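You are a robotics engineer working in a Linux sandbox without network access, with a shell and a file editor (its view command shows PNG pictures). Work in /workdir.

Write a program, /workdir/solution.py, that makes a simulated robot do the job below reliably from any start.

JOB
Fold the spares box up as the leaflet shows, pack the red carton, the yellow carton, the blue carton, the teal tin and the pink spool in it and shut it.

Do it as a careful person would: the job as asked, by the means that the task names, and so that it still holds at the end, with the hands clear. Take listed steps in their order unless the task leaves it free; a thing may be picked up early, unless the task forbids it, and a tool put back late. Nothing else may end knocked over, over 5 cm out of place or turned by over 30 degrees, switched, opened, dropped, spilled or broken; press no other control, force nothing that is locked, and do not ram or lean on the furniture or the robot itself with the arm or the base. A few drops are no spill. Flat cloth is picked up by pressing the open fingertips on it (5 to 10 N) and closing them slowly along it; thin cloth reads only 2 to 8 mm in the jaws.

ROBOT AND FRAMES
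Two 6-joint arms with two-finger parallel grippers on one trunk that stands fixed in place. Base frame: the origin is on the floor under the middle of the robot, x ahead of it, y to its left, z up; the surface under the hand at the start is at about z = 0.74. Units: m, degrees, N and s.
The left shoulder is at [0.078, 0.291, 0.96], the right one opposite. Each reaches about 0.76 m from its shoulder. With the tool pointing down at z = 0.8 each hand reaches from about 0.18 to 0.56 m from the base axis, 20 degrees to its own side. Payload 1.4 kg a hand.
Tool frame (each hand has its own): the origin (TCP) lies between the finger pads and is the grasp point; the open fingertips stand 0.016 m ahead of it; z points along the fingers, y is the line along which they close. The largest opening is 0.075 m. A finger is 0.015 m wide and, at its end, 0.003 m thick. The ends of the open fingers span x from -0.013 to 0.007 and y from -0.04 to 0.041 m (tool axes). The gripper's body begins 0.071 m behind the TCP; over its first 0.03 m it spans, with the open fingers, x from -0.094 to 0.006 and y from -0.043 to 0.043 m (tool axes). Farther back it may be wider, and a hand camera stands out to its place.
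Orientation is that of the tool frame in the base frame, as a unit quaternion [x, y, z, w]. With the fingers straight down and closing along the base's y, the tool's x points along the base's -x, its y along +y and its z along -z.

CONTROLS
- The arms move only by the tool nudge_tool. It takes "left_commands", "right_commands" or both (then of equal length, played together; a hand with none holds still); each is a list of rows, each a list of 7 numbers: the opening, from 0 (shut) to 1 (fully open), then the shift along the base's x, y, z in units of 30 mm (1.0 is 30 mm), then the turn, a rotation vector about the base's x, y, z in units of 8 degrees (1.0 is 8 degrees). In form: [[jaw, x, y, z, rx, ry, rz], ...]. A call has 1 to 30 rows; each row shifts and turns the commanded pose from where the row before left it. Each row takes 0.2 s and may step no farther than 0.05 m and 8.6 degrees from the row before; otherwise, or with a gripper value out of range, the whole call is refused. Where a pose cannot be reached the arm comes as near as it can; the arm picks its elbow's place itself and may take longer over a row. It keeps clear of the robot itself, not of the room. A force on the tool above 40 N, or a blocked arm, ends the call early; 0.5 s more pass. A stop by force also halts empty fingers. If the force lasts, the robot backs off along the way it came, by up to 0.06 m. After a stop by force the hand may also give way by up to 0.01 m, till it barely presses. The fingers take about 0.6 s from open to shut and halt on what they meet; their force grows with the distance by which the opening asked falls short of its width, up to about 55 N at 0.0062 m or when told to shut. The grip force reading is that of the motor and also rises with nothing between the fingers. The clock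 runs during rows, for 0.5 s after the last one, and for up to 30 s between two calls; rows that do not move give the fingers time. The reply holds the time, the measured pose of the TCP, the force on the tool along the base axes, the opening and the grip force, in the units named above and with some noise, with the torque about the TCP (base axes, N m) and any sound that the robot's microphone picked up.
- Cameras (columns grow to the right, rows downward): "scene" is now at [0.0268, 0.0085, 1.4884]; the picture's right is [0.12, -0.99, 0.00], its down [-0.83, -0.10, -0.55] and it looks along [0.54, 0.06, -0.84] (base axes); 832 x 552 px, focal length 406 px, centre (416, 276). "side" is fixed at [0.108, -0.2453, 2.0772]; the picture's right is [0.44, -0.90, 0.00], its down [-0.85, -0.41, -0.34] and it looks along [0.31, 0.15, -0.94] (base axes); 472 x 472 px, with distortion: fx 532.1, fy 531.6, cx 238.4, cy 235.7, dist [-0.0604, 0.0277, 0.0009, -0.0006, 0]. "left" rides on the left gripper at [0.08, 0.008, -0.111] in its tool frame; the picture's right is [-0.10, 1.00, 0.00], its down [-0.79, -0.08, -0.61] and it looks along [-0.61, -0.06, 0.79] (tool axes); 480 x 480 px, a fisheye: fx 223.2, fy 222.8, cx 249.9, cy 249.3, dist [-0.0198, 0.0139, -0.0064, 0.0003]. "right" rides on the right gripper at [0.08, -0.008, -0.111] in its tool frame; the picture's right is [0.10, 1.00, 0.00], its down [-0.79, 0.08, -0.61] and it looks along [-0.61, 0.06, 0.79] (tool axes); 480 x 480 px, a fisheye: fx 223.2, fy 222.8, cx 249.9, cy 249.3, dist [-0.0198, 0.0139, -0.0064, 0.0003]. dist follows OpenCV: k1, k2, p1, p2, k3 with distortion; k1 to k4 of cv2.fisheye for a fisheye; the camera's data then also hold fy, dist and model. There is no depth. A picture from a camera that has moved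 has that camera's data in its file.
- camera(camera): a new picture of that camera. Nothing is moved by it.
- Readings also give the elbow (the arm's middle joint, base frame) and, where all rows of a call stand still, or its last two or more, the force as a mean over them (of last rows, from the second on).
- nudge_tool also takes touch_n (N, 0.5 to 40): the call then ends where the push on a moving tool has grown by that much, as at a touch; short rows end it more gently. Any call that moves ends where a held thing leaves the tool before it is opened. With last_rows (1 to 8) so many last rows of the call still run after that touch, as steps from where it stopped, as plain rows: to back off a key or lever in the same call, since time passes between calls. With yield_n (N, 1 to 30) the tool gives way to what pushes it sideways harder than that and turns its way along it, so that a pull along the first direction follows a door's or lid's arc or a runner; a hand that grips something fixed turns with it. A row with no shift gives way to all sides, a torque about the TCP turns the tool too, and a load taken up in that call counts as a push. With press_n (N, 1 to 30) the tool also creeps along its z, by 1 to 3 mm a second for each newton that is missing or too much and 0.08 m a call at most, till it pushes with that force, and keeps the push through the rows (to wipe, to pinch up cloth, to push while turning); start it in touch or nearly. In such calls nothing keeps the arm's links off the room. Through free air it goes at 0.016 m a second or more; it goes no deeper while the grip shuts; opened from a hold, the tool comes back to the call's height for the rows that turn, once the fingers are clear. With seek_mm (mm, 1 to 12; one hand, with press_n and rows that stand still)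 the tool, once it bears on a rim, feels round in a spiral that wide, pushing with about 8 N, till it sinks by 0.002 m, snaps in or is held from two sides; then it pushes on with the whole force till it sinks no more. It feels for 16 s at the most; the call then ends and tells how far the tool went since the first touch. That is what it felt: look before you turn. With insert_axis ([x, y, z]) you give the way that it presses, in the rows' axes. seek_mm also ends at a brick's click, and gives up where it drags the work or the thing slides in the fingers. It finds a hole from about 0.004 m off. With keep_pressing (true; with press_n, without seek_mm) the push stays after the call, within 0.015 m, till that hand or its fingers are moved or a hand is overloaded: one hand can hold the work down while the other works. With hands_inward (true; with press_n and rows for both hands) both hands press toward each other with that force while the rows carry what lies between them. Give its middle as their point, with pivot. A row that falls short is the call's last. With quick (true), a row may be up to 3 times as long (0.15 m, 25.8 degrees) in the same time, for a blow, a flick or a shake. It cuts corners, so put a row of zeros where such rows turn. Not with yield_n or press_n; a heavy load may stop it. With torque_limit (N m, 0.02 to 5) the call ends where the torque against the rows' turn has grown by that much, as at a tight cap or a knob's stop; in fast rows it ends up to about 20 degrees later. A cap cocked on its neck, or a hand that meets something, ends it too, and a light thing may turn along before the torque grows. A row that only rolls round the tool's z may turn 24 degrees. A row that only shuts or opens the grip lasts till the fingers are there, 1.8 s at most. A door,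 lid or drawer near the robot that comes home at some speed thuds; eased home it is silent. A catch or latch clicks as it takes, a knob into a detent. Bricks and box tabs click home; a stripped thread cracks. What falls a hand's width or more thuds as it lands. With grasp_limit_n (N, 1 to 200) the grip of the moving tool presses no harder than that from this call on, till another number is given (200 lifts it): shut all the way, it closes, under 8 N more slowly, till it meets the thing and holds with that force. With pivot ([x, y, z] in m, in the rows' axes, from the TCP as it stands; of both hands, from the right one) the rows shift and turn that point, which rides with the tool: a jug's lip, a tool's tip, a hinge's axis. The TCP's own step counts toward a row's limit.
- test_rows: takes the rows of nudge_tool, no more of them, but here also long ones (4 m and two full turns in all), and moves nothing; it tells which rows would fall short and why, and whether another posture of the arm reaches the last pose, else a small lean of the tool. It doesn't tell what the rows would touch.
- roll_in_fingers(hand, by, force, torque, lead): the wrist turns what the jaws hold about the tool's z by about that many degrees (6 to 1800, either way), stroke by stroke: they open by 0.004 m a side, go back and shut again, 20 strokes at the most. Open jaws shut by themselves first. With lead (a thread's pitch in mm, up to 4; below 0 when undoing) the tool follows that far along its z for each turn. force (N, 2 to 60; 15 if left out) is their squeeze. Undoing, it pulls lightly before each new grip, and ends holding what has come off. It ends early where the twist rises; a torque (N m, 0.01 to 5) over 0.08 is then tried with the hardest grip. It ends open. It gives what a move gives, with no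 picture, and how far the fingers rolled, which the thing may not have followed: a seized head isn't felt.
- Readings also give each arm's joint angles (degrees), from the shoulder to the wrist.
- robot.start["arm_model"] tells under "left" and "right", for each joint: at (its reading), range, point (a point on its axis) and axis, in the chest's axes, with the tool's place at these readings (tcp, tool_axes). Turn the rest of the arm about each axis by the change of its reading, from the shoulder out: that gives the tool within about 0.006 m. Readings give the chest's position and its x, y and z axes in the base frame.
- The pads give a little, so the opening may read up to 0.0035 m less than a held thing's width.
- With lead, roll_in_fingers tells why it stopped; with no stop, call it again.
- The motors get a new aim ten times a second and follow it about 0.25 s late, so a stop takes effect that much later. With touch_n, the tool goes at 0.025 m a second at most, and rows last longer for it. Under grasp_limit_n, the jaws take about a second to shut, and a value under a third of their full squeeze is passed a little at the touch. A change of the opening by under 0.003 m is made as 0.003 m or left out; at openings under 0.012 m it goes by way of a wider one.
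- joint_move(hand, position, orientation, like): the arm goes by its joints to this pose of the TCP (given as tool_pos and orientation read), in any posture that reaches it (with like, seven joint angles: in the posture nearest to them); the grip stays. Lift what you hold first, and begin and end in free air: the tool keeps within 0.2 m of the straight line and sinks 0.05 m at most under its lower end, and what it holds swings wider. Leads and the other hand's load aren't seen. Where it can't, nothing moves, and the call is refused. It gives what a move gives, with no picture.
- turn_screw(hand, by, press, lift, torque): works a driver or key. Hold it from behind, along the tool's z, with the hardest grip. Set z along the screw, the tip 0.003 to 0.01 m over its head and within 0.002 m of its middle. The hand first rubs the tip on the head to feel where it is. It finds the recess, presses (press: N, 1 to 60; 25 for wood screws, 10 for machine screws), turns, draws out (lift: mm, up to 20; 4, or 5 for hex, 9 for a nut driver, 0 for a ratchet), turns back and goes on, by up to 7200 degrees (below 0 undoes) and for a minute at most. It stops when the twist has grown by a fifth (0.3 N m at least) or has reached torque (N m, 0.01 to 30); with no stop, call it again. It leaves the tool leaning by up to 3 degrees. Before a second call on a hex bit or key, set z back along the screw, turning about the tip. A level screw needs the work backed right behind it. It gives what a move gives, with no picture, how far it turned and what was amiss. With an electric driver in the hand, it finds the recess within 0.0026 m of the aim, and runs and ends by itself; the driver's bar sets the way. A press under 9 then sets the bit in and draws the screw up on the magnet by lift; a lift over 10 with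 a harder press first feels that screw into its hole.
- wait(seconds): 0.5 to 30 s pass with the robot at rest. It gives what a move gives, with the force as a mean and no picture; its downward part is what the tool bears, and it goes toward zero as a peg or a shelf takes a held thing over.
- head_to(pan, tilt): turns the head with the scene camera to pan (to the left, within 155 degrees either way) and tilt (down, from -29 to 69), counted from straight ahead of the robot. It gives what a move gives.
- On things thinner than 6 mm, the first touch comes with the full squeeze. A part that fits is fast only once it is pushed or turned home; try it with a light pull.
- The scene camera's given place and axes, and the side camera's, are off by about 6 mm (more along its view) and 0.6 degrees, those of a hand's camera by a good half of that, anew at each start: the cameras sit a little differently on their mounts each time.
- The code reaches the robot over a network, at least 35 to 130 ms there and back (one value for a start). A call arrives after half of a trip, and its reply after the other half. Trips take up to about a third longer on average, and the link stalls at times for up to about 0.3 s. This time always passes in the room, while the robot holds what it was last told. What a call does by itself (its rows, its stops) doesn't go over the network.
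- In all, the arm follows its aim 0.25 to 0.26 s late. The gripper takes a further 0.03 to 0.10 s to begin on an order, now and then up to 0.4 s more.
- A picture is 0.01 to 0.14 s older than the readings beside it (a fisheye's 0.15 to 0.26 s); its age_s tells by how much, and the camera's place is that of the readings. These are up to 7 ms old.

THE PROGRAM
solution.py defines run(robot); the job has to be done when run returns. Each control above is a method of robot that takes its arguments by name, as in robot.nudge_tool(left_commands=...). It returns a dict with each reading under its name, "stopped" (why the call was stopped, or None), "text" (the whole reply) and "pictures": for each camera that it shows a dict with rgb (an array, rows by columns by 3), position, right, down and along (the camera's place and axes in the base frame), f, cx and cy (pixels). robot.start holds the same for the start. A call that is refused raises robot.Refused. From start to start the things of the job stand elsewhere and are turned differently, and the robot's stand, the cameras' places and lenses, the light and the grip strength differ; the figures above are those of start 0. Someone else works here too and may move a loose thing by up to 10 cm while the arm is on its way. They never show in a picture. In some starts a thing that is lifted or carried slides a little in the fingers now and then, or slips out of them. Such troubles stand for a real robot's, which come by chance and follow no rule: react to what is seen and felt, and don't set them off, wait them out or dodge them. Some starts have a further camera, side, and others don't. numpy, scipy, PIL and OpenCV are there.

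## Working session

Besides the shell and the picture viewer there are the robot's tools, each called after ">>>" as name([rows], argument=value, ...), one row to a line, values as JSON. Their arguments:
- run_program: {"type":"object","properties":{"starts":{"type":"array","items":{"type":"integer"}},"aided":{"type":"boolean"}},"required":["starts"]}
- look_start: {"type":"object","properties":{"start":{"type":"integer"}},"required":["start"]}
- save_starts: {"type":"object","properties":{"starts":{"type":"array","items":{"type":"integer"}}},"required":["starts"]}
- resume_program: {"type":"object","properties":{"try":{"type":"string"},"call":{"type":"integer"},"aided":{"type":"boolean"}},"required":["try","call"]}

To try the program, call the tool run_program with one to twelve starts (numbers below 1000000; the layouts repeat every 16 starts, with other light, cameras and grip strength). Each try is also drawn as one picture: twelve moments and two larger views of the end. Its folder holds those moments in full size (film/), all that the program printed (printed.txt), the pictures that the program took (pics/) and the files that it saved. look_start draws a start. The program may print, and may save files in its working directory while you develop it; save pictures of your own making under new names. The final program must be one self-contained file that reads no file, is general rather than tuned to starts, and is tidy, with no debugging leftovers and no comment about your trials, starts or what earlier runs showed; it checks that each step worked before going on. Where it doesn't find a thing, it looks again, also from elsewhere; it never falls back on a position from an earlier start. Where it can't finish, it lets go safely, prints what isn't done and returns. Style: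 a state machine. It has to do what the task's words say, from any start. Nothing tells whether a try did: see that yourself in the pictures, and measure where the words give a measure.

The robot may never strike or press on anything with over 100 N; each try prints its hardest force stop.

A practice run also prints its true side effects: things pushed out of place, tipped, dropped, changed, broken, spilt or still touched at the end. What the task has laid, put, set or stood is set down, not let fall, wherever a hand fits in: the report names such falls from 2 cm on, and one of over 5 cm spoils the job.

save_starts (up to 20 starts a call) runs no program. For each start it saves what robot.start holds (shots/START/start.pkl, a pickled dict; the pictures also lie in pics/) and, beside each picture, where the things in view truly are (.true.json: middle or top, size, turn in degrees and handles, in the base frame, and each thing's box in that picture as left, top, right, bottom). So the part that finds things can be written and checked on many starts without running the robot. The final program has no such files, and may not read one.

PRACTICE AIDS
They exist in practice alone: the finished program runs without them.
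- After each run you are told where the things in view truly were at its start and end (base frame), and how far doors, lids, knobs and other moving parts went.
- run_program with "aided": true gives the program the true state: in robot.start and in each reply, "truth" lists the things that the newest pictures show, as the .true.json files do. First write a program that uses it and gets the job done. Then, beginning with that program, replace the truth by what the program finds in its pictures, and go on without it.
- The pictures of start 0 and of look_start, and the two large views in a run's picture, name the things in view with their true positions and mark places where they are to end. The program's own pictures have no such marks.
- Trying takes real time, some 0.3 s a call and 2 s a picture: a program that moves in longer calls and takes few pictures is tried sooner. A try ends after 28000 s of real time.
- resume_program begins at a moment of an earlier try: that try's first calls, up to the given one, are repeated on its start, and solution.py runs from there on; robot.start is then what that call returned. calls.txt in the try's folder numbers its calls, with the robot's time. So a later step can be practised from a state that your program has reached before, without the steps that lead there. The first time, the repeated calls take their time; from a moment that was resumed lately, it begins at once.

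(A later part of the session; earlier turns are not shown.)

```bash
cd /workdir && cat src/e_arm.py src/f_rig.py
```

```text
# ---------------------------------------------------------------- an arm

OPEN = 75.0
TIP = vec(0, 0, 15.5)
STIFFNESS = vec(80, 80, 80, 10, 10, 10) * 1000 * np.pi / 180  # N mm per degree
WRIST, CUFF, FOREARM_KINK = vec(-44.4, 0, -166.3), 74.0, 13.77
LIMITS = np.array([(-148, -88, 24, -88, -88, -118), (148, 118, 175, 88, 88, 118)], float)
# balls that fill the hand, the fingers' ends last: centre in the tool frame, radius, and the jaw they ride on
HAND_BALLS = np.array(
    [(-40, 0, -168, 37, 0), (-44, 0, -133, 33, 0), (-65, 0, -92, 28, 0), (-20, 0, -92, 28, 0), (35, 0, -111, 12, 0), (84, 0, -115, 21, 0)]
    + [(x, s * y, z, radius, s * rides) for x, y, z, radius, rides in (
        (-6, 38, -64, 14, 0), (-44, 38, -64, 14, 0), (-82, 38, -64, 14, 0), (-8, 13, -56, 15, 1), (-45, 13, -54, 15, 1),
        (-80, 6, -56, 12, 1), (-4, 8, -33, 10, 1), (-38, 7, -33, 10, 1), (-1, 3, -11, 6, 1), (-22, 3, -11, 6, 1), (-1, 1, 10, 4, 1))
       for s in (-1, 1)], float)
RADII = np.r_[50, 32, 32, 34, 52, 40, HAND_BALLS[:, 3]]


def room(joints):
    """By how many degrees postures stay clear of the joints' limits."""
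    return np.minimum(joints - LIMITS[0], LIMITS[1] - joints).min(-1)


class Goal:
    """Puts a point of the tool (anchor) at a place, with the tool's axes, its opening and the force it exerts."""

    def __init__(self, place, axes, opening=0.0, anchor=TIP, force=(0, 0, 0)):
        self.place, self.axes, self.opening = np.array(place, float), axes, float(opening)
        self.anchor, self.force = np.array(anchor, float), np.array(force, float)

    @property
    def tool(self):
        return pose(self.axes, self.place - self.axes @ self.anchor)

    def but(self, shift=(0, 0, 0), **changes):
        return Goal(**{**vars(self), "place": self.place + shift, **changes})

    def moved(self, frame):
        rotation = frame[:3, :3]
        return self.but(place=apply(frame, self.place), axes=rotation @ self.axes, force=rotation @ self.force)

    def toward(self, other, share):
        def mix(a, b):
            return a + (b - a) * share
        axes = turn(rotvec(other.axes @ self.axes.T) * share) @ self.axes
        return Goal(mix(self.place, other.place), axes, mix(self.opening, other.opening),
                    mix(self.anchor, other.anchor), mix(self.force, other.force))


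class Arm:
    """One arm's kinematics, and the errors that lie between its readings and its true pose."""
    # joint offsets, turn and shift of the camera on its mount, turn and shift of the whole arm
    ERROR_SPREAD = vec(2, 2, 2, 3, 3, 3, 0.4, 0.4, 0.4, 3, 3, 4, 1, 1, 1, 10, 10, 10)
    WORK_CENTRE = vec(420, -100, TABLE_Z)

    def __init__(self, name, start):
        model = start["arm_model"][name]
        foot, shoulder, _, elbow, cuff, _, _ = 1000 * (np.array(model["point"]) + start["chest position"])
        self.name = name
        self.base = vec(*foot[:2], shoulder[2])
        self.offset, self.upper, self.fore = np.linalg.norm(np.diff([self.base, shoulder, elbow, cuff], axis=0), axis=1)
        self.errors = np.zeros(18)
        self.read(start)
        self.nominal_mount = inverse(self.chain(self.joints)[0]) @ Picture(start["pictures"][name]).pose
        self.aim_here(self.width)

    def chain(self, joints):
        """The tool's pose and each joint's point and axis, for any number of postures."""
        swing, lift, bend, nod, tilt, roll = np.moveaxis(joints, -1, 0)
        plane = spin(Z, swing)
        upper, fore, cuff = (plane @ spin(Y, angle) for angle in (lift, lift + bend - FOREARM_KINK, lift + bend + nod))
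        axes = cuff @ spin(X, tilt) @ spin(Z, roll)
        links = [0 * plane[..., 0], self.offset * plane[..., 0], self.upper * upper[..., 2], self.fore * fore[..., 2],
                 CUFF * cuff[..., 2], -WRIST[2] * axes[..., 2]]
        points = self.base + np.cumsum(np.stack(links, -2), -2)
        hinges = np.stack([plane[..., 2], plane[..., 1], plane[..., 1], plane[..., 1], cuff[..., 0], axes[..., 2]], -2)
        return pose(axes, points[..., 4, :] - axes @ WRIST), points, hinges

    def solve(self, tool):
        """Joint angles for any number of tool poses; out of reach, the elbow passes its limit."""
        axes = tool[..., :3, :3]
        wrist = tool[..., :3, 3] + axes @ WRIST - self.base
        swing = bearing(wrist)
        m = spin(Z, -swing) @ axes
        slope = atan(m[..., 0, 2], m[..., 2, 2]) % 360
        out, up = np.hypot(wrist[..., 0], wrist[..., 1]) - self.offset - CUFF * sin(slope), wrist[..., 2] - CUFF * cos(slope)
        span = np.hypot(out, up)
        lift = atan(out, up) - acos((self.upper ** 2 + span ** 2 - self.fore ** 2) / (2 * self.upper * span))
        bend = acos((span ** 2 - self.upper ** 2 - self.fore ** 2) / (2 * self.upper * self.fore)) + FOREARM_KINK
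        bend = bend - np.maximum(span - self.upper - self.fore, 0)
        return np.stack([swing, lift, bend, slope - lift - bend, acos(m[..., 1, 2]) - 90, atan(m[..., 1, 0], m[..., 1, 1])], -1)

    def read(self, reply):
        def value(key):
            return np.array(reply[f"{self.name}_{key}"], float)
        self.joints = self.solve(pose(Rotation.from_quat(value("orientation")).as_matrix(), 1000 * value("tool_pos")))
        self.width, self.grip, self.force = 1000 * float(value("grip_width")), float(value("grip_force")), value("ft_force")

    def aim_here(self, opening):
        """Takes the measured pose as the commanded one."""
        self.aim = self.joints.copy()
        self.goal = Goal(self.at(), self.tool[:3, :3], min(opening, OPEN))

    def skew(self, errors):
        return about(self.WORK_CENTRE, errors[12:15], errors[15:])

    def true_tool(self, joints, errors):
        return self.skew(errors) @ self.chain(joints + errors[:6])[0]

    def mount(self, errors):
        return self.nominal_mount @ pose(turn(errors[6:9]), errors[9:12])

    @property
    def tool(self):
        return self.true_tool(self.joints, self.errors)

    @property
    def camera(self):
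        return self.tool @ self.mount(self.errors)

    def at(self, anchor=TIP):
        return apply(self.tool, anchor)

    def joints_for(self, tool):
        return self.solve(inverse(self.skew(self.errors)) @ tool) - self.errors[:6]

    def postures(self, goals):
        """The joints at some goals, and their aims: beyond by as much as the goals' forces make them give."""
        joints = self.joints_for(np.array([goal.tool for goal in goals]))
        tools, points, hinges = self.chain(joints)
        levers = apply(tools, [[goal.anchor] for goal in goals]) - points
        return joints, joints + (np.cross(hinges, levers) * [[goal.force] for goal in goals]).sum(-1) / STIFFNESS

    def posture(self, goal):
        return self.postures([goal])[1][0]

    def balls(self, joints, openings, errors):
        """Centres of the balls that stand for the arm's bulk, for a list of postures."""
        tools, points, hinges = self.chain(joints + errors[:6])
        elbow, cuff, wrist = points[:, 2], points[:, 3], points[:, 4]
        limb = [cuff + (elbow - cuff) * share for share in (1, 0.7, 0.45, 0.22, 0)] + [wrist - 65 * hinges[:, 4]]
        hand = HAND_BALLS[:, :3] + np.reshape(openings, (-1, 1, 1)) / 2 * HAND_BALLS[:, 4:] * Y
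        return apply(self.skew(errors), np.concatenate([np.stack(limb, 1), apply(tools, hand)], 1))

    def calibrate(self, views, finger_marks):
        """Fits the errors to camera poses seen at some postures and to where the own fingers show."""
        picture, points, pixels, across = finger_marks

        def misfit(errors):
            mount = self.mount(errors)
            parts = [errors / self.ERROR_SPREAD,
                     ((picture.pixels(apply(inverse(mount), points)) - pixels) * across).sum(1) / 0.6]
            for joints, camera in views:
                told, seen = self.true_tool(joints, errors), camera @ inverse(mount)
                below = vec(*seen[:2, 3], TABLE_Z)
                motion = told @ inverse(seen)
                parts += [(apply(motion, below) - below) / 0.7, rotvec(motion) / 0.3]
            return np.concatenate(parts)
        result = least_squares(misfit, self.errors, loss="soft_l1", f_scale=2.0, x_scale=self.ERROR_SPREAD)
        self.errors = result.x
        return np.sqrt(np.mean(result.fun[18:] ** 2))


def find_fingers(pictures, mount):
    """Points on the open fingers' outline, where a hand's pictures show them, and the outline's normals there."""
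    picture = pictures[0]
    red = cv2.GaussianBlur(np.median([p.rgb[..., 0] for p in pictures], axis=0).astype(np.float32), (0, 0), 0.7)
    outline = [(5.7, np.interp(z, (-42.5, -12.6, 13.5), (57.5, 44.3, 40.2)), z) for z in (-36, -28, -20, -6, 0, 5, 10)]
    points = np.array([vec(x, s * y, z) for s in (-1, 1) for x, y, z in outline + [(5.2, 39, 15.5)] * 4])
    outward = np.array([n for s in (-1, 1) for n in [s * Y] * len(outline) + [Z] * 4])

    def show(places):
        return picture.pixels(apply(inverse(mount), places))
    across = unit(show(points + outward) - show(points))
    shifts = np.mgrid[-9:9.1:0.75, -8:8.1:0.5, -9:9.1:0.75].reshape(3, -1).T
    shown = show(points + shifts[:, None])
    contrast = picture.sample(shown + 1.5 * across, red) - picture.sample(shown - 1.5 * across, red)
    pixels = shown[contrast.sum(1).argmax()]
    offsets = np.arange(-3, 3.1, 0.25)
    rise = np.maximum(np.gradient(picture.sample(pixels[:, None] + across[:, None] * offsets[:, None], red), axis=1), 1e-3) ** 3
    return picture, points, pixels + across * (rise @ offsets / rise.sum(1))[:, None], across


# ---------------------------------------------------------------- the robot

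HANDS = ("left", "right")
DECK_EDGE, DECK_TOP = 168.0, 855.0


class Trouble(Exception):
    """A step went wrong."""


def stance(yaw=0.0, pitch=0.0, roll=0.0):
    """Tool axes: straight down with the camera behind, turned by roll, tips swung ahead by pitch, all turned by yaw."""
    return turn(Z * yaw) @ turn(-Y * pitch) @ turn(Z * roll) @ np.diag([-1.0, 1.0, -1.0])


def hand_points(opening):
    """Corners of the hand in the tool frame."""
    w = opening / 2
    half = [(6, w + 3, 15), (-7, w + 3, 15), (6, w + 7, -13), (-33, w + 7, -13), (6, w + 26, -55), (-60, w + 26, -55),
            (-94, w + 10, -48), (8, max(43, w + 26), -75), (-94, 43, -75), (-92, 20, -102), (98, 24, -116), (82, 24, -98),
            (70, 24, -133), (30, 8, -111), (-15, 30, -130), (-15, 30, -190), (-75, 30, -190)]
    return np.array([(x, s * y, z) for x, y, z in half for s in (-1, 1)], float)


def deck_gap(goal):
    points = apply(goal.tool, hand_points(goal.opening))
    return np.maximum(points[:, 0] - DECK_EDGE, points[:, 2] - DECK_TOP).min()


class Rig:
    """Moves the hands to true poses and takes pictures."""

    def __init__(self, robot):
        self.robot = robot
        self.arms = {hand: Arm(hand, robot.start) for hand in HANDS}
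        self.head = 1000 * np.asarray(robot.start["pictures"]["scene"]["position"])
        self.heard = ""

    def call(self, control, **arguments):
        reply = getattr(self.robot, control)(**arguments)
        if "left_tool_pos" in reply:
            for arm in self.arms.values():
                arm.read(reply)
        return reply

    def picture(self, camera):
        return Picture(self.call("camera", camera=camera)["pictures"][camera])

    def face(self, place):
        """Turns the head toward a place."""
        sight = np.asarray(place) - self.head
        tilt = atan(-sight[2], np.hypot(*sight[:2]))
        self.call("head_to", pan=float(bearing(sight)), tilt=float(min(tilt, 68)))

    def move(self, paths, speed=120.0, rest=0, free=False, **options):
        """Takes each hand through its goals, at a speed in mm/s: in straight lines or, if free, by its joints."""
        paths = {hand: path if isinstance(path, list) else [path] for hand, path in paths.items()}
        tracks = {hand: [(self.arms[hand].aim, self.arms[hand].goal)] for hand in paths}
        for leg in range(max(map(len, paths.values()))):
            legs, count = {}, 1
            for hand, path in paths.items():
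                (aim, start), end = tracks[hand][-1], path[min(leg, len(path) - 1)]
                end_aim = self.arms[hand].posture(end)
                if room(end_aim) < -3:
                    raise Trouble(f"the {hand} hand can't reach its place")
                way = np.linalg.norm(apply(self.arms[hand].chain(end_aim)[0] - self.arms[hand].chain(aim)[0], TIP))
                way = max(way, abs(end.opening - start.opening) / 2, (np.abs(end_aim - aim) * (6, 6, 6, 3.5, 3.5, 3.5)).max(),
                          4.5 * np.linalg.norm(rotvec(end.axes @ start.axes.T)))
                legs[hand], count = (aim, start, end_aim, end), max(count, int(np.ceil(way / (0.2 * speed))))
            for hand, (aim, start, end_aim, end) in legs.items():
                for share in np.arange(1, count + 1) / count:
                    goal = start.toward(end, share)
                    joints = aim + (end_aim - aim) * share
                    tracks[hand].append((joints if free else self.arms[hand].posture(goal), goal))
        return self.play({hand: track + track[-1:] * rest for hand, track in tracks.items()}, options)

    def rows(self, hand, track):
        arm = self.arms[hand]
        poses = [arm.chain(np.clip(joints, *LIMITS))[0] for joints, _ in track]
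        return np.array([[np.clip(goal.opening / OPEN, 0, 1), *(b[:3, 3] - a[:3, 3]) / 30, *rotvec(b @ inverse(a)) / 8]
                         for a, b, (_, goal) in zip(poses, poses[1:], track[1:])])

    def play(self, tracks, options):
        """Sends tracks of joint aims as rows; tells whether they ran to their end."""
        rows = {hand: self.rows(hand, track) for hand, track in tracks.items()}
        steps = np.vstack(list(rows.values()))
        if np.linalg.norm(steps[:, 1:4], axis=1).max() > 1.6 or np.linalg.norm(steps[:, 4:], axis=1).max() > 1.06:
            return self.play({hand: track[:1] + [step for a, b in zip(track, track[1:]) for step in (((a[0] + b[0]) / 2, b[1]), b)]
                              for hand, track in tracks.items()}, options)
        total = len(steps) // len(rows)
        for first in range(0, total, 30):
            reply = self.call("nudge_tool", **{f"{hand}_commands": rows[hand][first:first + 30].tolist() for hand in rows}, **options)
            self.heard += reply["text"]
            for hand, track in tracks.items():
                arm = self.arms[hand]
                joints, arm.goal = track[min(first + 30, total)]
                arm.aim = np.clip(joints, *LIMITS)
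                if reply["stopped"] or f"{hand} hand out of reach" in reply["text"]:
                    arm.aim_here(arm.width if reply["stopped"] and arm.grip < 3 else arm.goal.opening)
            if "out of reach" in reply["text"]:
                raise Trouble("a hand fell short of its way")
            if reply["stopped"]:
                if "touch_n" in options:
                    return False
                raise Trouble(reply["stopped"])
        return True
```

```bash
cd /workdir && cat src/g_job.py dev/harness.py exp/lib.py mk.py lg dev/off.py dev/mont.py dev/vis.py
```

```text
# ---------------------------------------------------------------- the job

PARKED = {"left": Goal((290, 450, 930), stance(30, 15), OPEN), "right": Goal((230, -570, 950), stance(-55, 20), OPEN)}


class Job:
    def __init__(self, robot):
        self.rig = Rig(robot)
        self.arms = self.rig.arms
        self.box = None
        self.angles = dict.fromkeys(NAMES[1:], 0.0)
        self.head_error = np.eye(4)

    def survey(self):
        self.rig.move(PARKED, 150, free=True)
        self.rig.face((430, -200, TABLE_Z))
        picture = self.rig.picture("scene")
        box = find_blank(picture)

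        def placed(x):
            return box @ about((0, -80, 0), Z * x[0], (x[1], x[2], 0))
        fit = Fit([picture], lambda x: ([inverse(placed(x)) @ picture.pose @ pose(turn(x[3:6]), x[6:])], {}),
                  [1.5, 8, 8, 0.4, 0.4, 0.4, 3, 3, 6])
        self.box, self.head_error = placed(fit.x), pose(turn(fit.x[3:6]), fit.x[6:])

    def viewpoints(self, hand, count):
        """Well spread poses from which a hand's camera sees the flat blank."""
        arm, random, found = self.arms[hand], np.random.default_rng(0), []
        for _ in range(600):
            v = random.uniform(-40, 190) if hand == "left" else random.uniform(-300, 110)
            place = apply(self.box, (random.uniform(-90, 80), v, random.uniform(55, 110)))
            yaw = bearing(place - arm.base) + random.uniform(-50, 50)
            goal = Goal(place, stance(yaw, random.uniform(0, 42), random.uniform(-75, 75)), OPEN)
            joints = arm.posture(goal)
            lowest = apply(goal.tool, hand_points(OPEN))[:, 2].min()
            if room(joints) > 10 and deck_gap(goal) > 40 and lowest > TABLE_Z + 50:
                found.append((joints, goal))
            if len(found) == 60:
                break
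        chosen = found[:1]
        while len(chosen) < min(count, len(found)):
            chosen.append(max(found, key=lambda a: min(np.linalg.norm((a[0] - b[0]) * [2, 1, 1, 1, 2, 0.7]) for b in chosen)))
        return [goal for _, goal in sorted(chosen, key=lambda a: a[0][5])]

    def calibrate(self):
        for hand, arm in self.arms.items():
            views, pictures = [], []
            for goal in self.viewpoints(hand, 8):
                self.rig.move({hand: goal}, 150, rest=2, free=True)
                pictures.append(self.rig.picture(hand))
                camera, tip = inverse(self.box) @ arm.camera, apply(inverse(self.box), arm.at())
                fit = Fit(pictures[-1:], lambda x: ([about(tip, x[:3], x[3:]) @ camera], {}), [3, 3, 3, 10, 10, 8])
                if fit.share > 0.65 and fit.matched > 40:
                    views.append((arm.joints, self.box @ fit.cameras[0]))
            e = arm.calibrate(views, find_fingers(pictures, arm.nominal_mount))
            log(hand, len(views), e, arm.errors)
            self.rig.move({hand: PARKED[hand]}, 150, free=True)

# ================= development harness
import pickle, base64, zlib, traceback
np.set_printoptions(precision=1,suppress=True,linewidth=200)
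LOG=open('log.txt','w')
def log(*a): print(*a,file=LOG,flush=True)
TN={'right side':'near side','left side':'far side','right front ear':'near front ear','left front ear':'far front ear','right back ear':'near back ear','left back ear':'far back ear','front wall':'front','wall top':'top','inner wall':'inner','back wall':'back','lid':'lid','right lid wing':'near wing','left lid wing':'far wing','lid flap':'flap'}
AB={'near side':'Sn','far side':'Sf','near front ear':'FEn','far front ear':'FEf','near back ear':'BEn','far back ear':'BEf','front':'FW','top':'WT','inner':'IW','back':'BW','lid':'L','near wing':'Wn','far wing':'Wf','flap':'Fl'}
class DEV:
    n=0; tag=None; out=[]; T={}; cur={}; last=None; job=None; trace=[]; calls=[]
def I(v): return '['+' '.join('%d'%round(x) for x in v)+']'
def tang(n): return [t['now'] for k,t in DEV.T.items() if TN.get(k[11:])==n][0]
def truth():
    b=DEV.cur.get('spares box')
    return ' '.join('%s=%.0f'%(AB[TN[n[11:]]],t['now']) for n,t in sorted(DEV.cur.items()) if 'now' in t and abs(t['now'])>0.9)+(' box%s %d%s'%(I(1000*np.array(b['centre'])-[0,0,741.5]),wrap(b['yaw']+180),' tilt%d'%b['tilt'] if b['tilt'] else '') if b else '')
def state(tag,*hands):
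    j=DEV.job
    log(DEV.n,tag,*['%s%s F%s w%.1f g%.0f'%(h[0].upper(),apply(inverse(j.box),j.arms[h].at(j.arms[h].goal.anchor)),I(j.arms[h].force@j.box[:3,:3]),j.arms[h].width,j.arms[h].grip) for h in hands],truth())
_call=Rig.call
def call(self,control,**kw):
    DEV.n+=1
    r=_call(self,control,**kw)
    if 'truth' in r: DEV.cur={t['name']:t for t in r['truth']}; DEV.T.update(DEV.cur)
    if control=='camera':
        j=DEV.job; c=kw['camera']
        DEV.out.append(dict(r,n=DEV.n,T=dict(DEV.T),last=DEV.last,box=j.box,angles=dict(j.angles),cam=j.arms[c].camera if c in j.arms else None,head=j.head_error,tools={h:(a.tool,a.width) for h,a in j.arms.items()}))
    else:
        DEV.last=r
        ex=[l for l in r['text'].split('\n') if not l.startswith(('time_s','left_','right_','chest','head','left joints','right joints'))]
        if ex: log('   !',DEV.n,[e[:150] for e in ex if not e.startswith('stops so')])
        DEV.calls.append((DEV.n,control,kw,{k:v for k,v in r.items() if k!='pictures'}))
    return r
Rig.call=call
_play=Rig.play
def play(self,tracks,options):
    r=_play(self,tracks,options)
    for h,t in tracks.items(): DEV.trace.append((h,np.array([x[0] for x in t]),self.arms[h].joints,t[-1][1].force))
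    return r
Rig.play=play
def plain(o):
    if isinstance(o,(Goal,Arm)): return ('#obj',type(o).__name__,plain(vars(o)))
    if isinstance(o,dict): return {k:plain(v) for k,v in o.items()}
    return o
def unplain(o):
    if isinstance(o,tuple) and len(o)==3 and isinstance(o[0],str) and o[0]=='#obj':
        x=object.__new__(globals()[o[1]]); vars(x).update(unplain(o[2])); return x
    if isinstance(o,dict): return {k:unplain(v) for k,v in o.items()}
    return o
def checkpoint(tag):
    pickle.dump(dict(n=DEV.n,tag=tag,T=DEV.T,job=plain({k:v for k,v in vars(DEV.job).items() if k!='rig'}),rig={k:v for k,v in vars(DEV.job.rig).items() if k not in('robot','arms','heard')}),open(f'ck_{DEV.n}.pkl','wb'))
    log('CHECKPOINT',DEV.n,tag,'t=%.0f'%(DEV.last or {}).get('time_s',0))
def run(robot):
    if RESUME:
        s=pickle.loads(zlib.decompress(base64.b64decode(RESUME))); j=object.__new__(Job); vars(j).update(unplain(s['job']))
        j.rig=object.__new__(Rig); vars(j.rig).update(s['rig'],robot=robot,arms=j.arms,heard=''); DEV.n=s['n']; DEV.T=s['T']; DEV.tag=s['tag']
    else: j=Job(robot)
    DEV.job=j
    try: main(j)
    except Exception as e: log(' < '.join(f'{f.name}:{f.lineno}' for f in traceback.extract_tb(e.__traceback__)[:0:-1]),repr(e))
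    pickle.dump(DEV.out,open('out.pkl','wb')); pickle.dump(DEV.calls,open('calls.pkl','wb')); pickle.dump(DEV.trace,open('trace.pkl','wb'))

def go(tag,h,g,speed=40,rest=0,**o):
    j=DEV.job
    r=j.rig.move({h:[x.moved(j.box) for x in (g if isinstance(g,list) else [g])]},speed,rest,**o)
    if tag: state(tag,h)
    return r
def here(h): return DEV.job.arms[h].goal.moved(inverse(DEV.job.box))
def rise(h,z,**ch):
    g=here(h).but(force=(0,0,0),**ch); go('',h,[g,g.but((0,0,z-g.place[2]))],80)
def look(h,loose={},shift=4,head=True):
    j=DEV.job
    p=j.rig.picture(h); cam=j.arms[h].camera; tip=j.arms[h].at(); names=list(loose)
    def placed(x): return j.box@about((0,0,0),Z*x[0],(x[1],x[2],0))
    def model(x): return [inverse(placed(x))@about(tip,(x[3],x[4],0),Z*x[5])@cam],{**j.angles,**{n:j.angles[n]+d for n,d in zip(names,x[6:])}}
    f=Fit([p],model,[shift/3,shift,shift,.4,.4,1]+list(loose.values()))
    j.box=placed(f.x); j.angles=f.angles
    if head: j.rig.picture('scene')
    log('  look',len(DEV.out)-1-head,f.matched,'%.2f'%f.share,f.x[:6],' '.join('%s %.0f(%.0f)'%(AB[n],f.angles[n],tang(n)) for n in names))
def stages(*fs):
    names=[f.__name__ for f in fs]; k=names.index(DEV.tag)+1 if DEV.tag else 0
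    for f in fs[k:]: f(DEV.job); checkpoint(f.__name__)
def cal(j):
    j.survey(); j.calibrate(); j.rig.face(apply(j.box,(0,-40,0))); j.rig.picture('scene')
def drag(h,at,R,shift,N=8):
    j=DEV.job; g=Goal(at,R,70)
    go('',h,g.but((0,0,70)),150,free=True); go('',h,g.but((0,0,-2)),60); g=g.but(force=(0,0,-N)); go('',h,g)
    go('drag',h,g.but(shift,force=g.force+0.45*N*unit(shift)),60,rest=2); rise(h,70)
    j.box=j.box@pose(position=shift); look(h,shift=12)
def ratchet(h,name,L,along,sign,target,tilt=45,N=24):
    """one stage"""
    j=DEV.job; P=PANELS[name]; A=j.arms[h]; rest=j.angles[name]; out=P.outward
    c=P.hinge+np.abs(P.axis)*along+Z*1.5
    R0=np.array([np.cross(-sign*out,-Z),-sign*out,-Z]).T
    first=rest<3
    a=14 if first else min(69-L*cos(rest),L+7)
    def G(phi,w,o=None,N=N,side=0): return Goal(c-out*(a+2.7),turn(P.axis*phi)@R0,w if o is None else o,(0,sign*(w/2+2.7),15.5),-Z*N-out*side)
    w0=min(75,a+L*cos(rest)+8); p0=-3.5 if first else -1
    go('',h,G(0,w0,N=0).but(Z*70),150,free=True,grasp_limit_n=200)
    go('',h,G(p0,w0,N=0).but(Z*7),70,rest=2)
    go('',h,[G(p0,w0,N=0).but(-Z*1.5),G(p0,w0)],30)
    s=L*sin(rest-p0)-a*sin(p0)-2.5
    def width(phi,th): return a*cos(phi)+L*cos(th-phi)+1.5*sin(th-phi)-1.5*sin(phi) if th<90+phi else (a*sin(th)+1.5-1.5*cos(th))/sin(th-phi)
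    def stick(phi): return phi+90-acos((s+a*sin(phi))/L)
    if rest<55:
        go('sq',h,G(p0,width(p0,rest),0,side=4),rest=6,grasp_limit_n=13)
        for phis,S in (((5,),14),((12,),15),((20,),16),((30,),16.1),((tilt,),16.2)):
            go(f'p{phis[-1]} exp{stick(phis[-1]):.0f}',h,[G(p,min(A.width,width(p,stick(p))),0,side=5) for p in phis],grasp_limit_n=S if rest<15 else 12)
        w=A.width; phi=tilt
        go('end',h,G(phi,w,0),rest=2); w=A.width
    else:
        r=L-15; path=[G(p0,width(p0,rest))]
        for th in list(range(int(rest)+10,target-4,10))+[target]:
            phi=min(tilt,atan(r*sin(th),a+r*cos(th)),(th-rest)*1.0); w=width(phi,th); path.append(G(phi,w))
        k=len(path)//2
        go('mid',h,path[:k],grasp_limit_n=200); go('mid',h,path[k:-2]); go('end',h,path[-2:],rest=3)
    go('',h,G(phi*0.7,75),rest=2,grasp_limit_n=200)
    go('',h,[G(phi*0.5,75,N=0),G(0,75,N=0).but(Z*70)],70,rest=1)
    j.angles[name]=tang(name)+3
    look(h,{name:8})
#!/usr/bin/env python3
# mk.py EXPERIMENT.py [RUNPREFIX CALL]  -> solution.py = src + harness + experiment (defines main(j))
import sys,glob,base64,zlib
s=''.join(open(f).read() for f in sorted(glob.glob('/workdir/src/*.py')))+open('/workdir/dev/harness.py').read()+open('/workdir/exp/lib.py').read()+open('/workdir/exp/lib2.py').read()+open(sys.argv[1]).read()
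r=None
if len(sys.argv)>2: r=base64.b64encode(zlib.compress(open(glob.glob(f'/workdir/runs/{sys.argv[2]}*/ck_{sys.argv[3]}.pkl')[0],'rb').read())).decode()
open('/workdir/solution.py','w').write(s+f'\nRESUME={r!r}\n'); compile(s,'s','exec')
#!/bin/bash
n=$(ls /workdir/runs | tail -1 | cut -c1-3); for d in /workdir/runs/${1:-$n}*; do echo "== $(basename $d)"; cat $d/log.txt; done
# offline: load solution.py's definitions and a checkpoint
import os,glob,pickle,time
os.makedirs('/tmp/off',exist_ok=True); os.chdir('/tmp/off')
exec(compile(open('/workdir/solution.py').read(),'solution.py','exec'))
def log(*a): print(*a)
def load(run,n):
    s=pickle.load(open(glob.glob(f'/workdir/runs/{run:03d}*/ck_{n}.pkl')[0],'rb')); j=object.__new__(Job); vars(j).update(unplain(s['job'])); DEV.job=j; return j
def rfile(run,f,s='*'): return pickle.load(open(glob.glob(f'/workdir/runs/{run:03d}_start{s}/{f}.pkl')[0],'rb'))
# usage: mont.py [rNNN] [sSIZE] [indices into the run's shots]
import sys,glob,numpy as np,cv2
sys.path.insert(0,'/workdir/dev')
from cam import *
a=sys.argv[1:]
run=sorted(glob.glob('/workdir/runs/*'))[-1]
if a and a[0].startswith('r'): run=glob.glob('/workdir/runs/%03d*'%int(a.pop(0)[1:]))[0]
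S=400
if a and a[0].startswith('s'): S=int(a.pop(0)[1:])
out=pickle.load(open(run+'/out.pkl','rb'))
ims=[];ctr=[0.44,-0.16,0.76]
for i in (map(int,a) if a else range(len(out))):
    r=out[i]; (f,c),=r['pictures'].items(); im=c['rgb']
    for t in r.get('truth',[]):
        if t['name']=='spares box': ctr=np.array(t['centre'])+[0,0,.04]
    if f in('scene','side'):
        p=proj(c,ctr); h=0.25*c['f']/np.linalg.norm(np.array(ctr)-c['position']); k=2*h/S
        im=cv2.warpAffine(im,np.array([[k,0,p[0]-h],[0,k,p[1]-h]]),(S,S),flags=cv2.INTER_CUBIC|cv2.WARP_INVERSE_MAP)
    else: im=cv2.resize(np.ascontiguousarray(im[::-1,::-1][80:,30:430]),(S,S),interpolation=cv2.INTER_CUBIC)
    im=(255*(im/255.)**0.8).astype(np.uint8)
    cv2.putText(im,f'{i} {f}',(3,14),0,0.5,(0,255,255),1); ims.append(im)
n=min(len(ims),1600//S)
while len(ims)%n: ims.append(ims[0]*0)
Image.fromarray(np.vstack([np.hstack(ims[i:i+n]) for i in range(0,len(ims),n)])).save('/tmp/a.png')
import glob,pickle,time
for f in sorted(glob.glob('/workdir/src/[a-e]_*.py')): exec(compile(open(f).read(),f,'exec'))
from PIL import Image
np.set_printoptions(precision=1,suppress=True,linewidth=200)
def runout(n,s='*'): return pickle.load(open(glob.glob('/workdir/runs/%03d_start%s/out.pkl'%(n,s))[0],'rb'))
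def toolpose(L,h): return pose(Rotation.from_quat(L[h+'_orientation']).as_matrix(),1000*np.array(L[h+'_tool_pos']))
def drawfit(fit,k=0,S=2,crop=None):
    e=fit.evidence[k]; p=e.picture; o=sum(len(x.index) for x in fit.evidence[:k])
    im=cv2.resize(p.rgb,None,fx=S,fy=S,interpolation=cv2.INTER_CUBIC); im=(255*(im/255.)**0.8).astype(np.uint8)
    m,hf,_,_=place_strokes(fit.angles,e.face); v=inverse(fit.cameras[k])
    for j,i in enumerate(e.index):
        a,b=((p.pixels(apply(v,np.array([m[i]-.4*hf[i],m[i]+.4*hf[i]])))+.5)*S-.5)*16
        cv2.line(im,tuple(a.astype(int)),tuple(b.astype(int)),(0,255,0) if fit.hits[o+j] else (255,0,0) if e.clear[j,len(e.offsets)//2] else (0,0,255),1,cv2.LINE_AA,4)
    if p.fisheye: return np.ascontiguousarray(im[::-1,::-1][int(100*S):])
    c=(p.pixels(apply(v,vec(0,-60,20)))*S).astype(int); im=np.pad(im,((600,600),(600,600),(0,0)))
    return im[c[1]+600-int(190*S):c[1]+600+int(190*S),c[0]+600-int(240*S):c[0]+600+int(240*S)]
def sheet(ims,n,f='/tmp/a.png'):
    ims=[cv2.resize(i,ims[0].shape[1::-1]) for i in ims]
    while len(ims)%n: ims.append(ims[0]*0)
    Image.fromarray(np.vstack([np.hstack(ims[i:i+n]) for i in range(0,len(ims),n)])).save(f)
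```

```bash
cd /workdir && cat exp/lib2.py exp/e7.py; ./lg 033
```

```text
def soft(v): return np.maximum(v,0)
def family(names):
    out=set(names)
    for n,p in PANELS.items():
        if p.parent in out: out.add(n)
    return out
def card_gap(j,balls,moving=()):
    fr=panel_frames(j.angles); skip=family(moving); gap=np.full(balls.shape[:-1],999.)
    for n,P in PANELS.items():
        if n in skip or apply(fr[n],np.c_[P.corners,np.zeros(len(P.corners))])[:,2].max()<12: continue
        q=apply(inverse(j.box@fr[n]),balls)
        gap=np.minimum(gap,np.linalg.norm(q-np.clip(q,(*P.corners.min(0),0),(*P.corners.max(0),3)),axis=-1)-RADII)
    return gap
def body_gap(b):
    out=np.minimum(np.maximum(b[...,0]-169,np.abs(b[...,1])-436),np.hypot(b[...,0]-60,np.abs(b[...,1])-300)-140)
    up=b[...,2]-875
    return (np.hypot(soft(out),soft(up))+np.minimum(np.maximum(out,up),0)-RADII).min(1)
def faults(j,paths,moving=()):
    f={}; B={}
    for h,goals in paths.items():
        A=j.arms[h]; goals=[g.moved(j.box) for g in goals]; q,aim=A.postures(goals)
        f[h[0]+'up']=soft(6-room(A.joints_for(goals[0].but(Z*max(0,TABLE_Z+80-goals[0].place[2])).tool[None])))
        w=[g.opening for g in goals]; b=A.balls(q,w,A.errors); B[h]=b,A.balls(aim,w,0*A.errors)
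        f[h[0]+'joint']=soft(9-np.minimum(room(q),room(aim)+4))
        f[h[0]+'deck']=0.5*soft(np.maximum(12-body_gap(b),15-body_gap(B[h][1])))
        f[h[0]+'table']=0.5*soft(TABLE_Z+18-(b[:,:-10,2]-RADII[:-10]).min(1))
        g=card_gap(j,b,moving); f[h[0]+'card']=0.4*soft(np.maximum(14-g[:,:-10].min(1),6-g[:,-10:].min(1)))
    if len(B)==2:
        for k,(l,r) in enumerate(zip(B['left'],B['right'])): f[f'arms{k}']=0.25*soft(32-(np.linalg.norm(l[:,:,None]-r[:,None],axis=-1)-RADII-RADII[:,None]).min((1,2)))
    return f
def choose(make,nominal,scale,options=((),),moving=(),quiet=False):
    j=DEV.job; nominal,scale=vec(*nominal),vec(*scale); best=None
    for opt in options:
        def res(x): return np.concatenate([x,x**3/4,*faults(j,make(*opt,*(nominal+scale*x)),moving).values()])
        r=least_squares(res,np.full(len(scale),.1),diff_step=None,max_nfev=25,ftol=1e-2,xtol=1e-3)
        if best is None or r.cost<best[0]: best=(r.cost,opt,nominal+scale*r.x)
    paths=make(*best[1],*best[2])
    if not quiet: log('  plan',make.__name__,'%.1f'%best[0],best[1],I(best[2]),{k:round(float(v.max()),1) for k,v in faults(j,paths,moving).items() if v.max()>.5})
    return paths
def upright(yaw,lean=(0,0)):
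    """jaws' y axis at bearing 90+yaw, camera at bearing 180+yaw; body leans toward lean (degrees along u,v)"""
    return turn(np.cross(Z,(*lean[:2],0)))@stance(yaw)
def jaw(sign,w): return vec(0,sign*w/2,15.5)
def height(j):
    fr=panel_frames(j.angles)
    return max(apply(fr[n],np.c_[P.corners,np.zeros(len(P.corners))])[:,2].max() for n,P in PANELS.items())
def hover(g,top=None):
    g=g.but(force=(0,0,0)); top=top or max(height(DEV.job),25)+22
    return g.but(Z*max(0,top-apply(g.tool,hand_points(g.opening))[:,2].min()))
def leeway(j,h,q,w):
    A,O=j.arms[h],j.arms[other(h)]; b=A.balls(q,np.full(len(q),w),A.errors); o=O.balls(O.joints[None],[O.width],O.errors)
    return np.min([(np.linalg.norm(b[:,:,None]-o[:,None],axis=-1)-RADII-RADII[:,None]).min((1,2))-30,body_gap(A.balls(q,np.full(len(q),w),0*A.errors))-15,
        card_gap(j,b).min(1)-14,(b[...,2]-RADII).min(1)-TABLE_Z-38,3*(room(q)-3)],axis=0)
def travel(h,g,speed=150,top=None):
    j=DEV.job; A=j.arms[h]; a=here(h)
    if hover(a,top).place[2]>a.place[2]+3: go('',h,[a.but(force=(0,0,0)),hover(a,top)],90)
    fly(h,hover(g,top),speed)
def fly(h,g,speed=150):
    j=DEV.job; A=j.arms[h]; g=g.moved(j.box); q0,q1=A.aim,A.posture(g); w=max(g.opening,A.width)
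    need=min(0,leeway(j,h,np.array([q0,q1]),w).min()-3); rnd=np.random.default_rng(0); best=(-1e9,None,0)
    for k in range(150):
        via=(q0+q1)/2+rnd.normal(0,1,6)*min(k,25)
        gap=leeway(j,h,np.vstack([np.linspace(q0,via,12),np.linspace(via,q1,12)]),w).min()
        if gap>best[0]: best=(gap,via,k)
        if gap>=need: break
    if k or need<-8: log('  route',h,best[2],'%.0f %.0f'%(best[0],need))
    T=A.true_tool(best[1],A.errors)
    j.rig.move({h:[Goal(apply(T,TIP),T[:3,:3],g.opening),g]},speed,free=True)
def seen(h,names=()):
    j=DEV.job; A=j.arms[h]; p=j.rig.picture(h); cam=inverse(j.box)@A.camera; tip=apply(inverse(j.box),A.at())
    ang={**j.angles,**{n:tang(n) for n in names}}
    f=Fit([p],lambda x:([about(tip,x[:3],x[3:])@cam],ang),[2,2,2,6,6,5])
    T=f.cameras[0]@inverse(A.mount(A.errors)); j.rig.picture('scene')
    log('     seen',f.matched,'%.2f'%f.share,f.x,'tips',*[apply(T,jaw(s,A.width)) for s in (1,-1)],'tilt %.1f'%(90-acos(T[2,1])))
def park(h): travel(h,PARKED[h].moved(inverse(DEV.job.box)))
def settle(h,g,n=2,tol=1.0,axes=(1,1,1),tag=''):
    j=DEV.job; A=j.arms[h]
    for k in range(n):
        e=(g.place-apply(inverse(j.box),A.at(g.anchor)))*axes
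        if np.linalg.norm(e)<tol: break
        go(tag,h,here(h).but(e),rest=1)
def hold(h,g):
    travel(h,g); go('',h,[g.but(Z*8,force=(0,0,0))],80); go('hold',h,[g.but(-Z*1.5,force=(0,0,0)),g],30)
def look2(h,loose={},shift=12,quiet=False):
    j=DEV.job; A=j.arms[h]; names=list(loose)
    if not quiet: j.rig.picture('scene')
    p=j.rig.picture(h); cam=A.camera; tip=A.at()
    for n in loose: j.angles[n]=tang(n)
    def placed(x): return j.box@about((0,0,0),Z*x[0],(x[1],x[2],0))
    def drift(x): return about(tip,(x[3],x[4],0),Z*x[5])
    def model(x): return [inverse(placed(x))@drift(x)@cam],{**j.angles,**{n:j.angles[n]+d for n,d in zip(names,x[6:])}}
    f=Fit([p],model,[shift/4,shift,shift,.5,.5,2]+list(loose.values()))
    ang=f.angles
    if names: f=Fit([p],model,[shift/4,shift,shift,.5,.5,2]+[.1]*len(names))
    j.box=placed(f.x); S=drift(f.x)@A.skew(A.errors); A.errors[12:15]=rotvec(S); A.errors[15:]=apply(S,A.WORK_CENTRE)-A.WORK_CENTRE
    if not quiet or f.share<.6: log('  look',len(DEV.out)-1,f.matched,'%.2f'%f.share,I(f.x[:6]),' '.join('%s %.0f(%.0f)'%(AB[n],ang[n],tang(n)) for n in names))
def dragto(h,at,x,y,yaw=None,N=14):
    j=DEV.job; new=pose(j.box[:3,:3] if yaw is None else turn(Z*yaw),(x,y,TABLE_Z)); M=inverse(j.box)@new
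    def dragging(yaw,lu,lv):
        g=Goal(at,upright(yaw,lu*vec(cos(yaw),sin(yaw))),70,force=-Z*N); return {h:[g,g.moved(M)]}
    a,b=choose(dragging,(0,0,0),(60,15,15))[h]
    hold(h,a); go('drag',h,b.but(force=b.force+0.4*N*unit(b.place-a.place)),60,rest=2); j.box=new; rise(h,80); look2(h)
def pinch(h,name,L,target=0,along=0,a0=16,N=22,names=None,tilt=23):
    j=DEV.job; P=PANELS[name]; A=j.arms[h]; out=P.outward; c=P.hinge+np.abs(P.axis)*along+Z*1.5; names=names or [name]; rest=max(0,j.angles[name])
    def G(sign,lean,al,phi,a,w,N=N,side=0,less=0):
        R=upright(wrap(bearing(-sign*out)-90),lean*P.axis)
        return Goal(c+al*P.axis-out*(a+2.7)+Z*6*abs(sin(lean)),turn(P.axis*phi)@R,w-less,jaw(sign,w+5.4),-Z*N-out*side)
    got=[]; span=L*cos(rest)+1.5*sin(rest); a=min(a0 if rest<2 else 44,68-span); w=a+max(span,2); p0=-atan(3,w)-0.7 if rest<12 else 0
    def pinching(*p): got[:]=p; return {h:[G(*p,p0,a,75),G(*p,tilt,a,35)]}
    choose(pinching,(0,0),(12,20),((1,),(-1,)),[name],quiet=True)
    def H(*p,**k): return G(*got,*p,**k)
    w0=min(75,w+12); g=H(p0,a+(w0-w)/2-1,w0,N=0); travel(h,g)
    z=Z*(9+L*sin(rest)); go('',h,g.but(z),70,rest=2); look2(h,{n:4 for n in names},5,True); go('',h,g.but(z),rest=1)
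    settle(h,g.but(z)); d=here(h).place-g.place-z; d[2]=0
    go('',h,[g.but(d-Z*1.5),H(p0,a,w,N=0).but(d-Z*1.5),H(p0,a,w)],30)
    if rest<31:
        go('',h,H(p0,a,w,side=2,less=8),rest=6,grasp_limit_n=12)
        for k,phi in enumerate([p for p in (4,10,16,23,31,40) if p<=tilt]):
            w=A.width; go(f'p{phi}'*(k%2),h,H(phi,a,w-1,side=3,less=7),grasp_limit_n=13+k/10)
            if A.grip<2.5: log('   lost at',phi); break
    else:
        s=L*sin(rest)-2; path=[]
        for th in list(range(int(rest)+10,int(target)-4,10))+[target]:
            ph=np.arange(0,tilt+.1); phi=ph[np.abs(L*sin(np.minimum(th-ph,90))-a*sin(ph)-s).argmin()] if th<110 else tilt
            phi=min(tilt,(th-rest)*tilt/max(40,110-rest),atan((L-8)*sin(th),a+(L-8)*cos(th)))
            w=a*cos(phi)+L*cos(th-phi)+1.5*sin(th-phi)-1.5*sin(phi) if th<90+phi else (a*sin(th)+1.5+1.5*cos(th))/sin(th-phi)
            path.append(H(phi,a,w,side=3,less=1))
        go('mid',h,path[:len(path)//2],grasp_limit_n=200); go('top',h,path[len(path)//2:],rest=2)
    go('',h,H(phi*0.6,a,75),50,rest=1,grasp_limit_n=200)
    go('',h,[H(phi*0.4,a,75,N=0),H(0,a,75,N=0).but(Z*75)],70,rest=1)
    look2(h,{n:8 for n in names})
def fold(h,name,L,want,along=0):
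    j=DEV.job
    for k in range(7):
        if j.angles[name]>want-4: break
        pinch(h,name,L,want/0.62+13,along)
def other(h): return HANDS[h=='left']
def sweep(h,name,L,target,along0,hold0,T=240,holdscale=(25,25)):
    j=DEV.job; P=PANELS[name]; A=j.arms[h]; e=P.outward; rest=j.angles[name]; w=45; got=[]
    def G(sign,along,lam,lean,th,f=1):
        R=turn(-P.axis*lam)@upright(wrap(bearing(sign*e)-90),lean*P.axis); c=P.hinge+np.abs(P.axis)*along
        d=e*cos(th)+Z*sin(th); n=np.cross(P.axis,d); t=e*sin(lam)+Z*cos(lam); S=0.35*L
        s=np.interp(th,(rest+25,max(70,rest+26)),(min(S,L*sin(rest)/cos(lam)),S))
        F=np.interp(th,(rest,rest+15+0.45*rest),(0,1))*T/np.interp(th+lam,(80,100),(L,L-S))*n-e*np.interp(th,(25,80),(7,0))
        return Goal(c+L*d-1.5*n-s*(t if th<90-lam else d),R,w,jaw(sign,w),f*F)
    def sweeping(sign,along,lam,lean,hu,hv,hy,hl):
        got[:]=sign,along,lam,lean
        return {h:[G(*got,t) for t in (rest,90,target)]+[hover(G(*got,90),70),hover(G(*got,rest).but(e*9))],other(h):[Goal(vec(hu,hv,3)+np.abs(P.axis)*(along-along0),upright(hy,-hl*vec(cos(hy),sin(hy))),60,force=-Z*24+4*e)]}
    H=choose(sweeping,(along0,12,0,*hold0,-50,15),(25,6,15,*holdscale,40,20),((1,),(-1,)),[name])[other(h)][0]
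    S=G(*got,rest,0).but(e*9); park(h); hold(other(h),H); travel(h,S)
    go('',h,S.but(Z*15),60,rest=2); look2(h,{name:4},5,True); go('',h,[S.but(Z*15),S.but(Z*15),S.but(-Z*.5),G(*got,rest,0).but(-Z*.5),G(*got,rest)],30,rest=1); state('in',h)
    ths=list(np.arange(rest+8,target-4,9))+[target]
    go('m',h,[G(*got,t) for t in ths[:2]]); go('mid',h,[G(*got,t) for t in ths[1:] if t<max(60,rest+18)]); go('top',h,[G(*got,t) for t in ths if t>=max(60,rest+18)],rest=2)
    settle(h,G(*got,target),axes=(0,0,1),tag='set')
    back=0.62*(target-15.5)-15
    go('',h,[G(*got,t,f) for t,f in zip(np.linspace(target,back,6),(.8,.6,.4,.2,0,0))],60)
    rise(h,75); look2(h,{name:8}); park(h); park(other(h))
SEE=False

def holder(u,v,yaw,lean,N=16): return Goal((u,v,3),upright(yaw,-lean*vec(cos(yaw),sin(yaw))),60,force=-Z*N)
def ear(h,name,target,hold0,r=42,depth=20):
    j=DEV.job; P=PANELS[name]; A=j.arms[h]; rest=j.angles[name]; su=np.sign(P.corners[0,0]); e=P.outward; got=[]; side=j.angles[P.parent]
    def G(flip,pitch,th,w=0):
        F=panel_frames({P.parent:np.interp(th,(0,90),(side,side)),name:th})[name]
        R=turn(Z*pitch)@np.array([np.cross(flip*Z,-su*X),flip*Z,-su*X]).T
        return Goal(vec(su*(149.5-depth),P.hinge[1],1.5)+e*(r if R[:,0]@e>0 else r-8),R,w).moved(F)
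    def earing(flip,pitch,*H):
        got[:]=flip,pitch; gs=[G(*got,t,20) for t in np.linspace(rest,target,5)]
        return {h:gs+[hover(gs[0]),hover(gs[2])],other(h):[holder(*H)]}
    H=choose(earing,(0,*hold0),(12,25,12,40,20),((1,),(-1,)),[P.parent])[other(h)][0]
    S=G(*got,rest,30); U=S.but(-S.axes[:,2]*45); park(h); hold(other(h),H); travel(h,U); go('',h,[U,S],70)
    go('grip',h,G(*got,rest),rest=3,grasp_limit_n=30)
    go('mid',h,[G(*got,t) for t in np.linspace(rest,90,7)],90); go('top',h,[G(*got,t) for t in np.linspace(90,target,5)],90,rest=2)
    back=0.62*(target-18)
    go('',h,[G(*got,t) for t in np.linspace(target,back,6)]+[G(*got,back,24)],90,rest=2,grasp_limit_n=200)
    S=G(*got,back,24); go('',h,S.but(-S.axes[:,2]*55),rest=1); look2(h,{name:8}); log(truth()); park(h); park(other(h))
def s1(j): pass
def s2(j): sweep('right','near side',49.5,145,10,(50,35))
def e1(j): ear('right','far back ear',145,(0,120,-45,15)); ear('right','near back ear',145,(0,120,-45,15))
def e2(j): ear('right','far front ear',145,(-50,170,-45,15)); ear('right','near front ear',145,(50,170,-45,15))
def main(j): stages(s1,s2,e1,e2)
== 033_start11
  plan sweeping 1.8 (1,) [8 14 -14 62 51 -64 41] {}
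110 hold L[50.9 51.2 -4.9] F[3 0 24] w61.0 g0 Sf=79 Sn=11 box[411 -205 0] 0
114 in R[-152.6    6.6    4.8] F[-13 -3 22] w45.7 g4 Sf=79 Sn=11 box[411 -206 0] 0
115 m R[-140.5    9.1   14.5] F[-9 -3 -3] w45.8 g5 Sf=79 Sn=19 box[412 -205 0] 0
116 mid R[-134.7    9.3   26.1] F[-8 -1 0] w45.8 g4 Sf=79 Sn=35 box[412 -205 0] 0
117 top R[-141.2    2.7    7.1] F[-10 2 3] w45.8 g4 Sf=79 Sn=12 box[416 -207 0] 2
118 set R[-137.4    2.6   17.7] F[-8 1 1] w45.8 g4 Sf=79 Sn=25 box[416 -207 0] 2
119 set R[-135.5    2.6   21. ] F[-9 2 0] w45.8 g4 Sf=79 Sn=30 box[416 -207 0] 2
  look 2 71 0.85 [2 6 -2 0 0 1] Sn 21(16)
CHECKPOINT 126 s2 t=286
  plan earing 0.0 (1,) [1 0 121 -45 20] {}
130 hold L[ -1.7 120.    3. ] F[1 -1 17] w61.3 g0 Sf=79 Sn=16 box[416 -207 0] 2
133 grip R[ 108.3 -131.3   28.6] F[1 -1 1] w2.4 g29 Sf=80 box[416 -207 0] 2
134 mid R[ 64.7 -86.6  37.8] F[3 1 2] w2.4 g30 BEf=89 Sf=79 box[416 -207 0] 2
135 top R[ 83.1 -48.5  33.6] F[-1 1 0] w2.4 g30 BEf=144 Sf=79 Sn=16 box[416 -207 0] 2
  look 4 116 0.85 [0 7 5 0 0 1] BEf 77(76)
BEf=76 Sf=79 Sn=16 box[416 -207 0] 2
  plan earing 2575.9 (1,) [59 1 120 -46 14] {'rjoint': 3.7, 'rdeck': 24.0, 'rtable': 47.7, 'arms0': 3.8, 'arms1': 4.2}
146 hold L[ -1.  118.2   2.3] F[0 -1 16] w61.3 g0 BEf=76 Sf=79 Sn=16 box[416 -207 0] 2
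  route right 0 -16 -19
   ! 148 ['the right forearm leant on something, up to 46 N', 'hardest press of base, trunk or arm so far: 45 N', 'stopped in row 9 (right hand): the arm was blocked (forearm on something outside); the commanded pose is now the measured one']
play:720 < play:816 < move:690 < go:844 < ear:1071 < e1:1079 < stages:861 < main:1081 Trouble('stopped in row 9 (right hand): the arm was blocked (forearm on something outside); the commanded pose is now the measured one')
```

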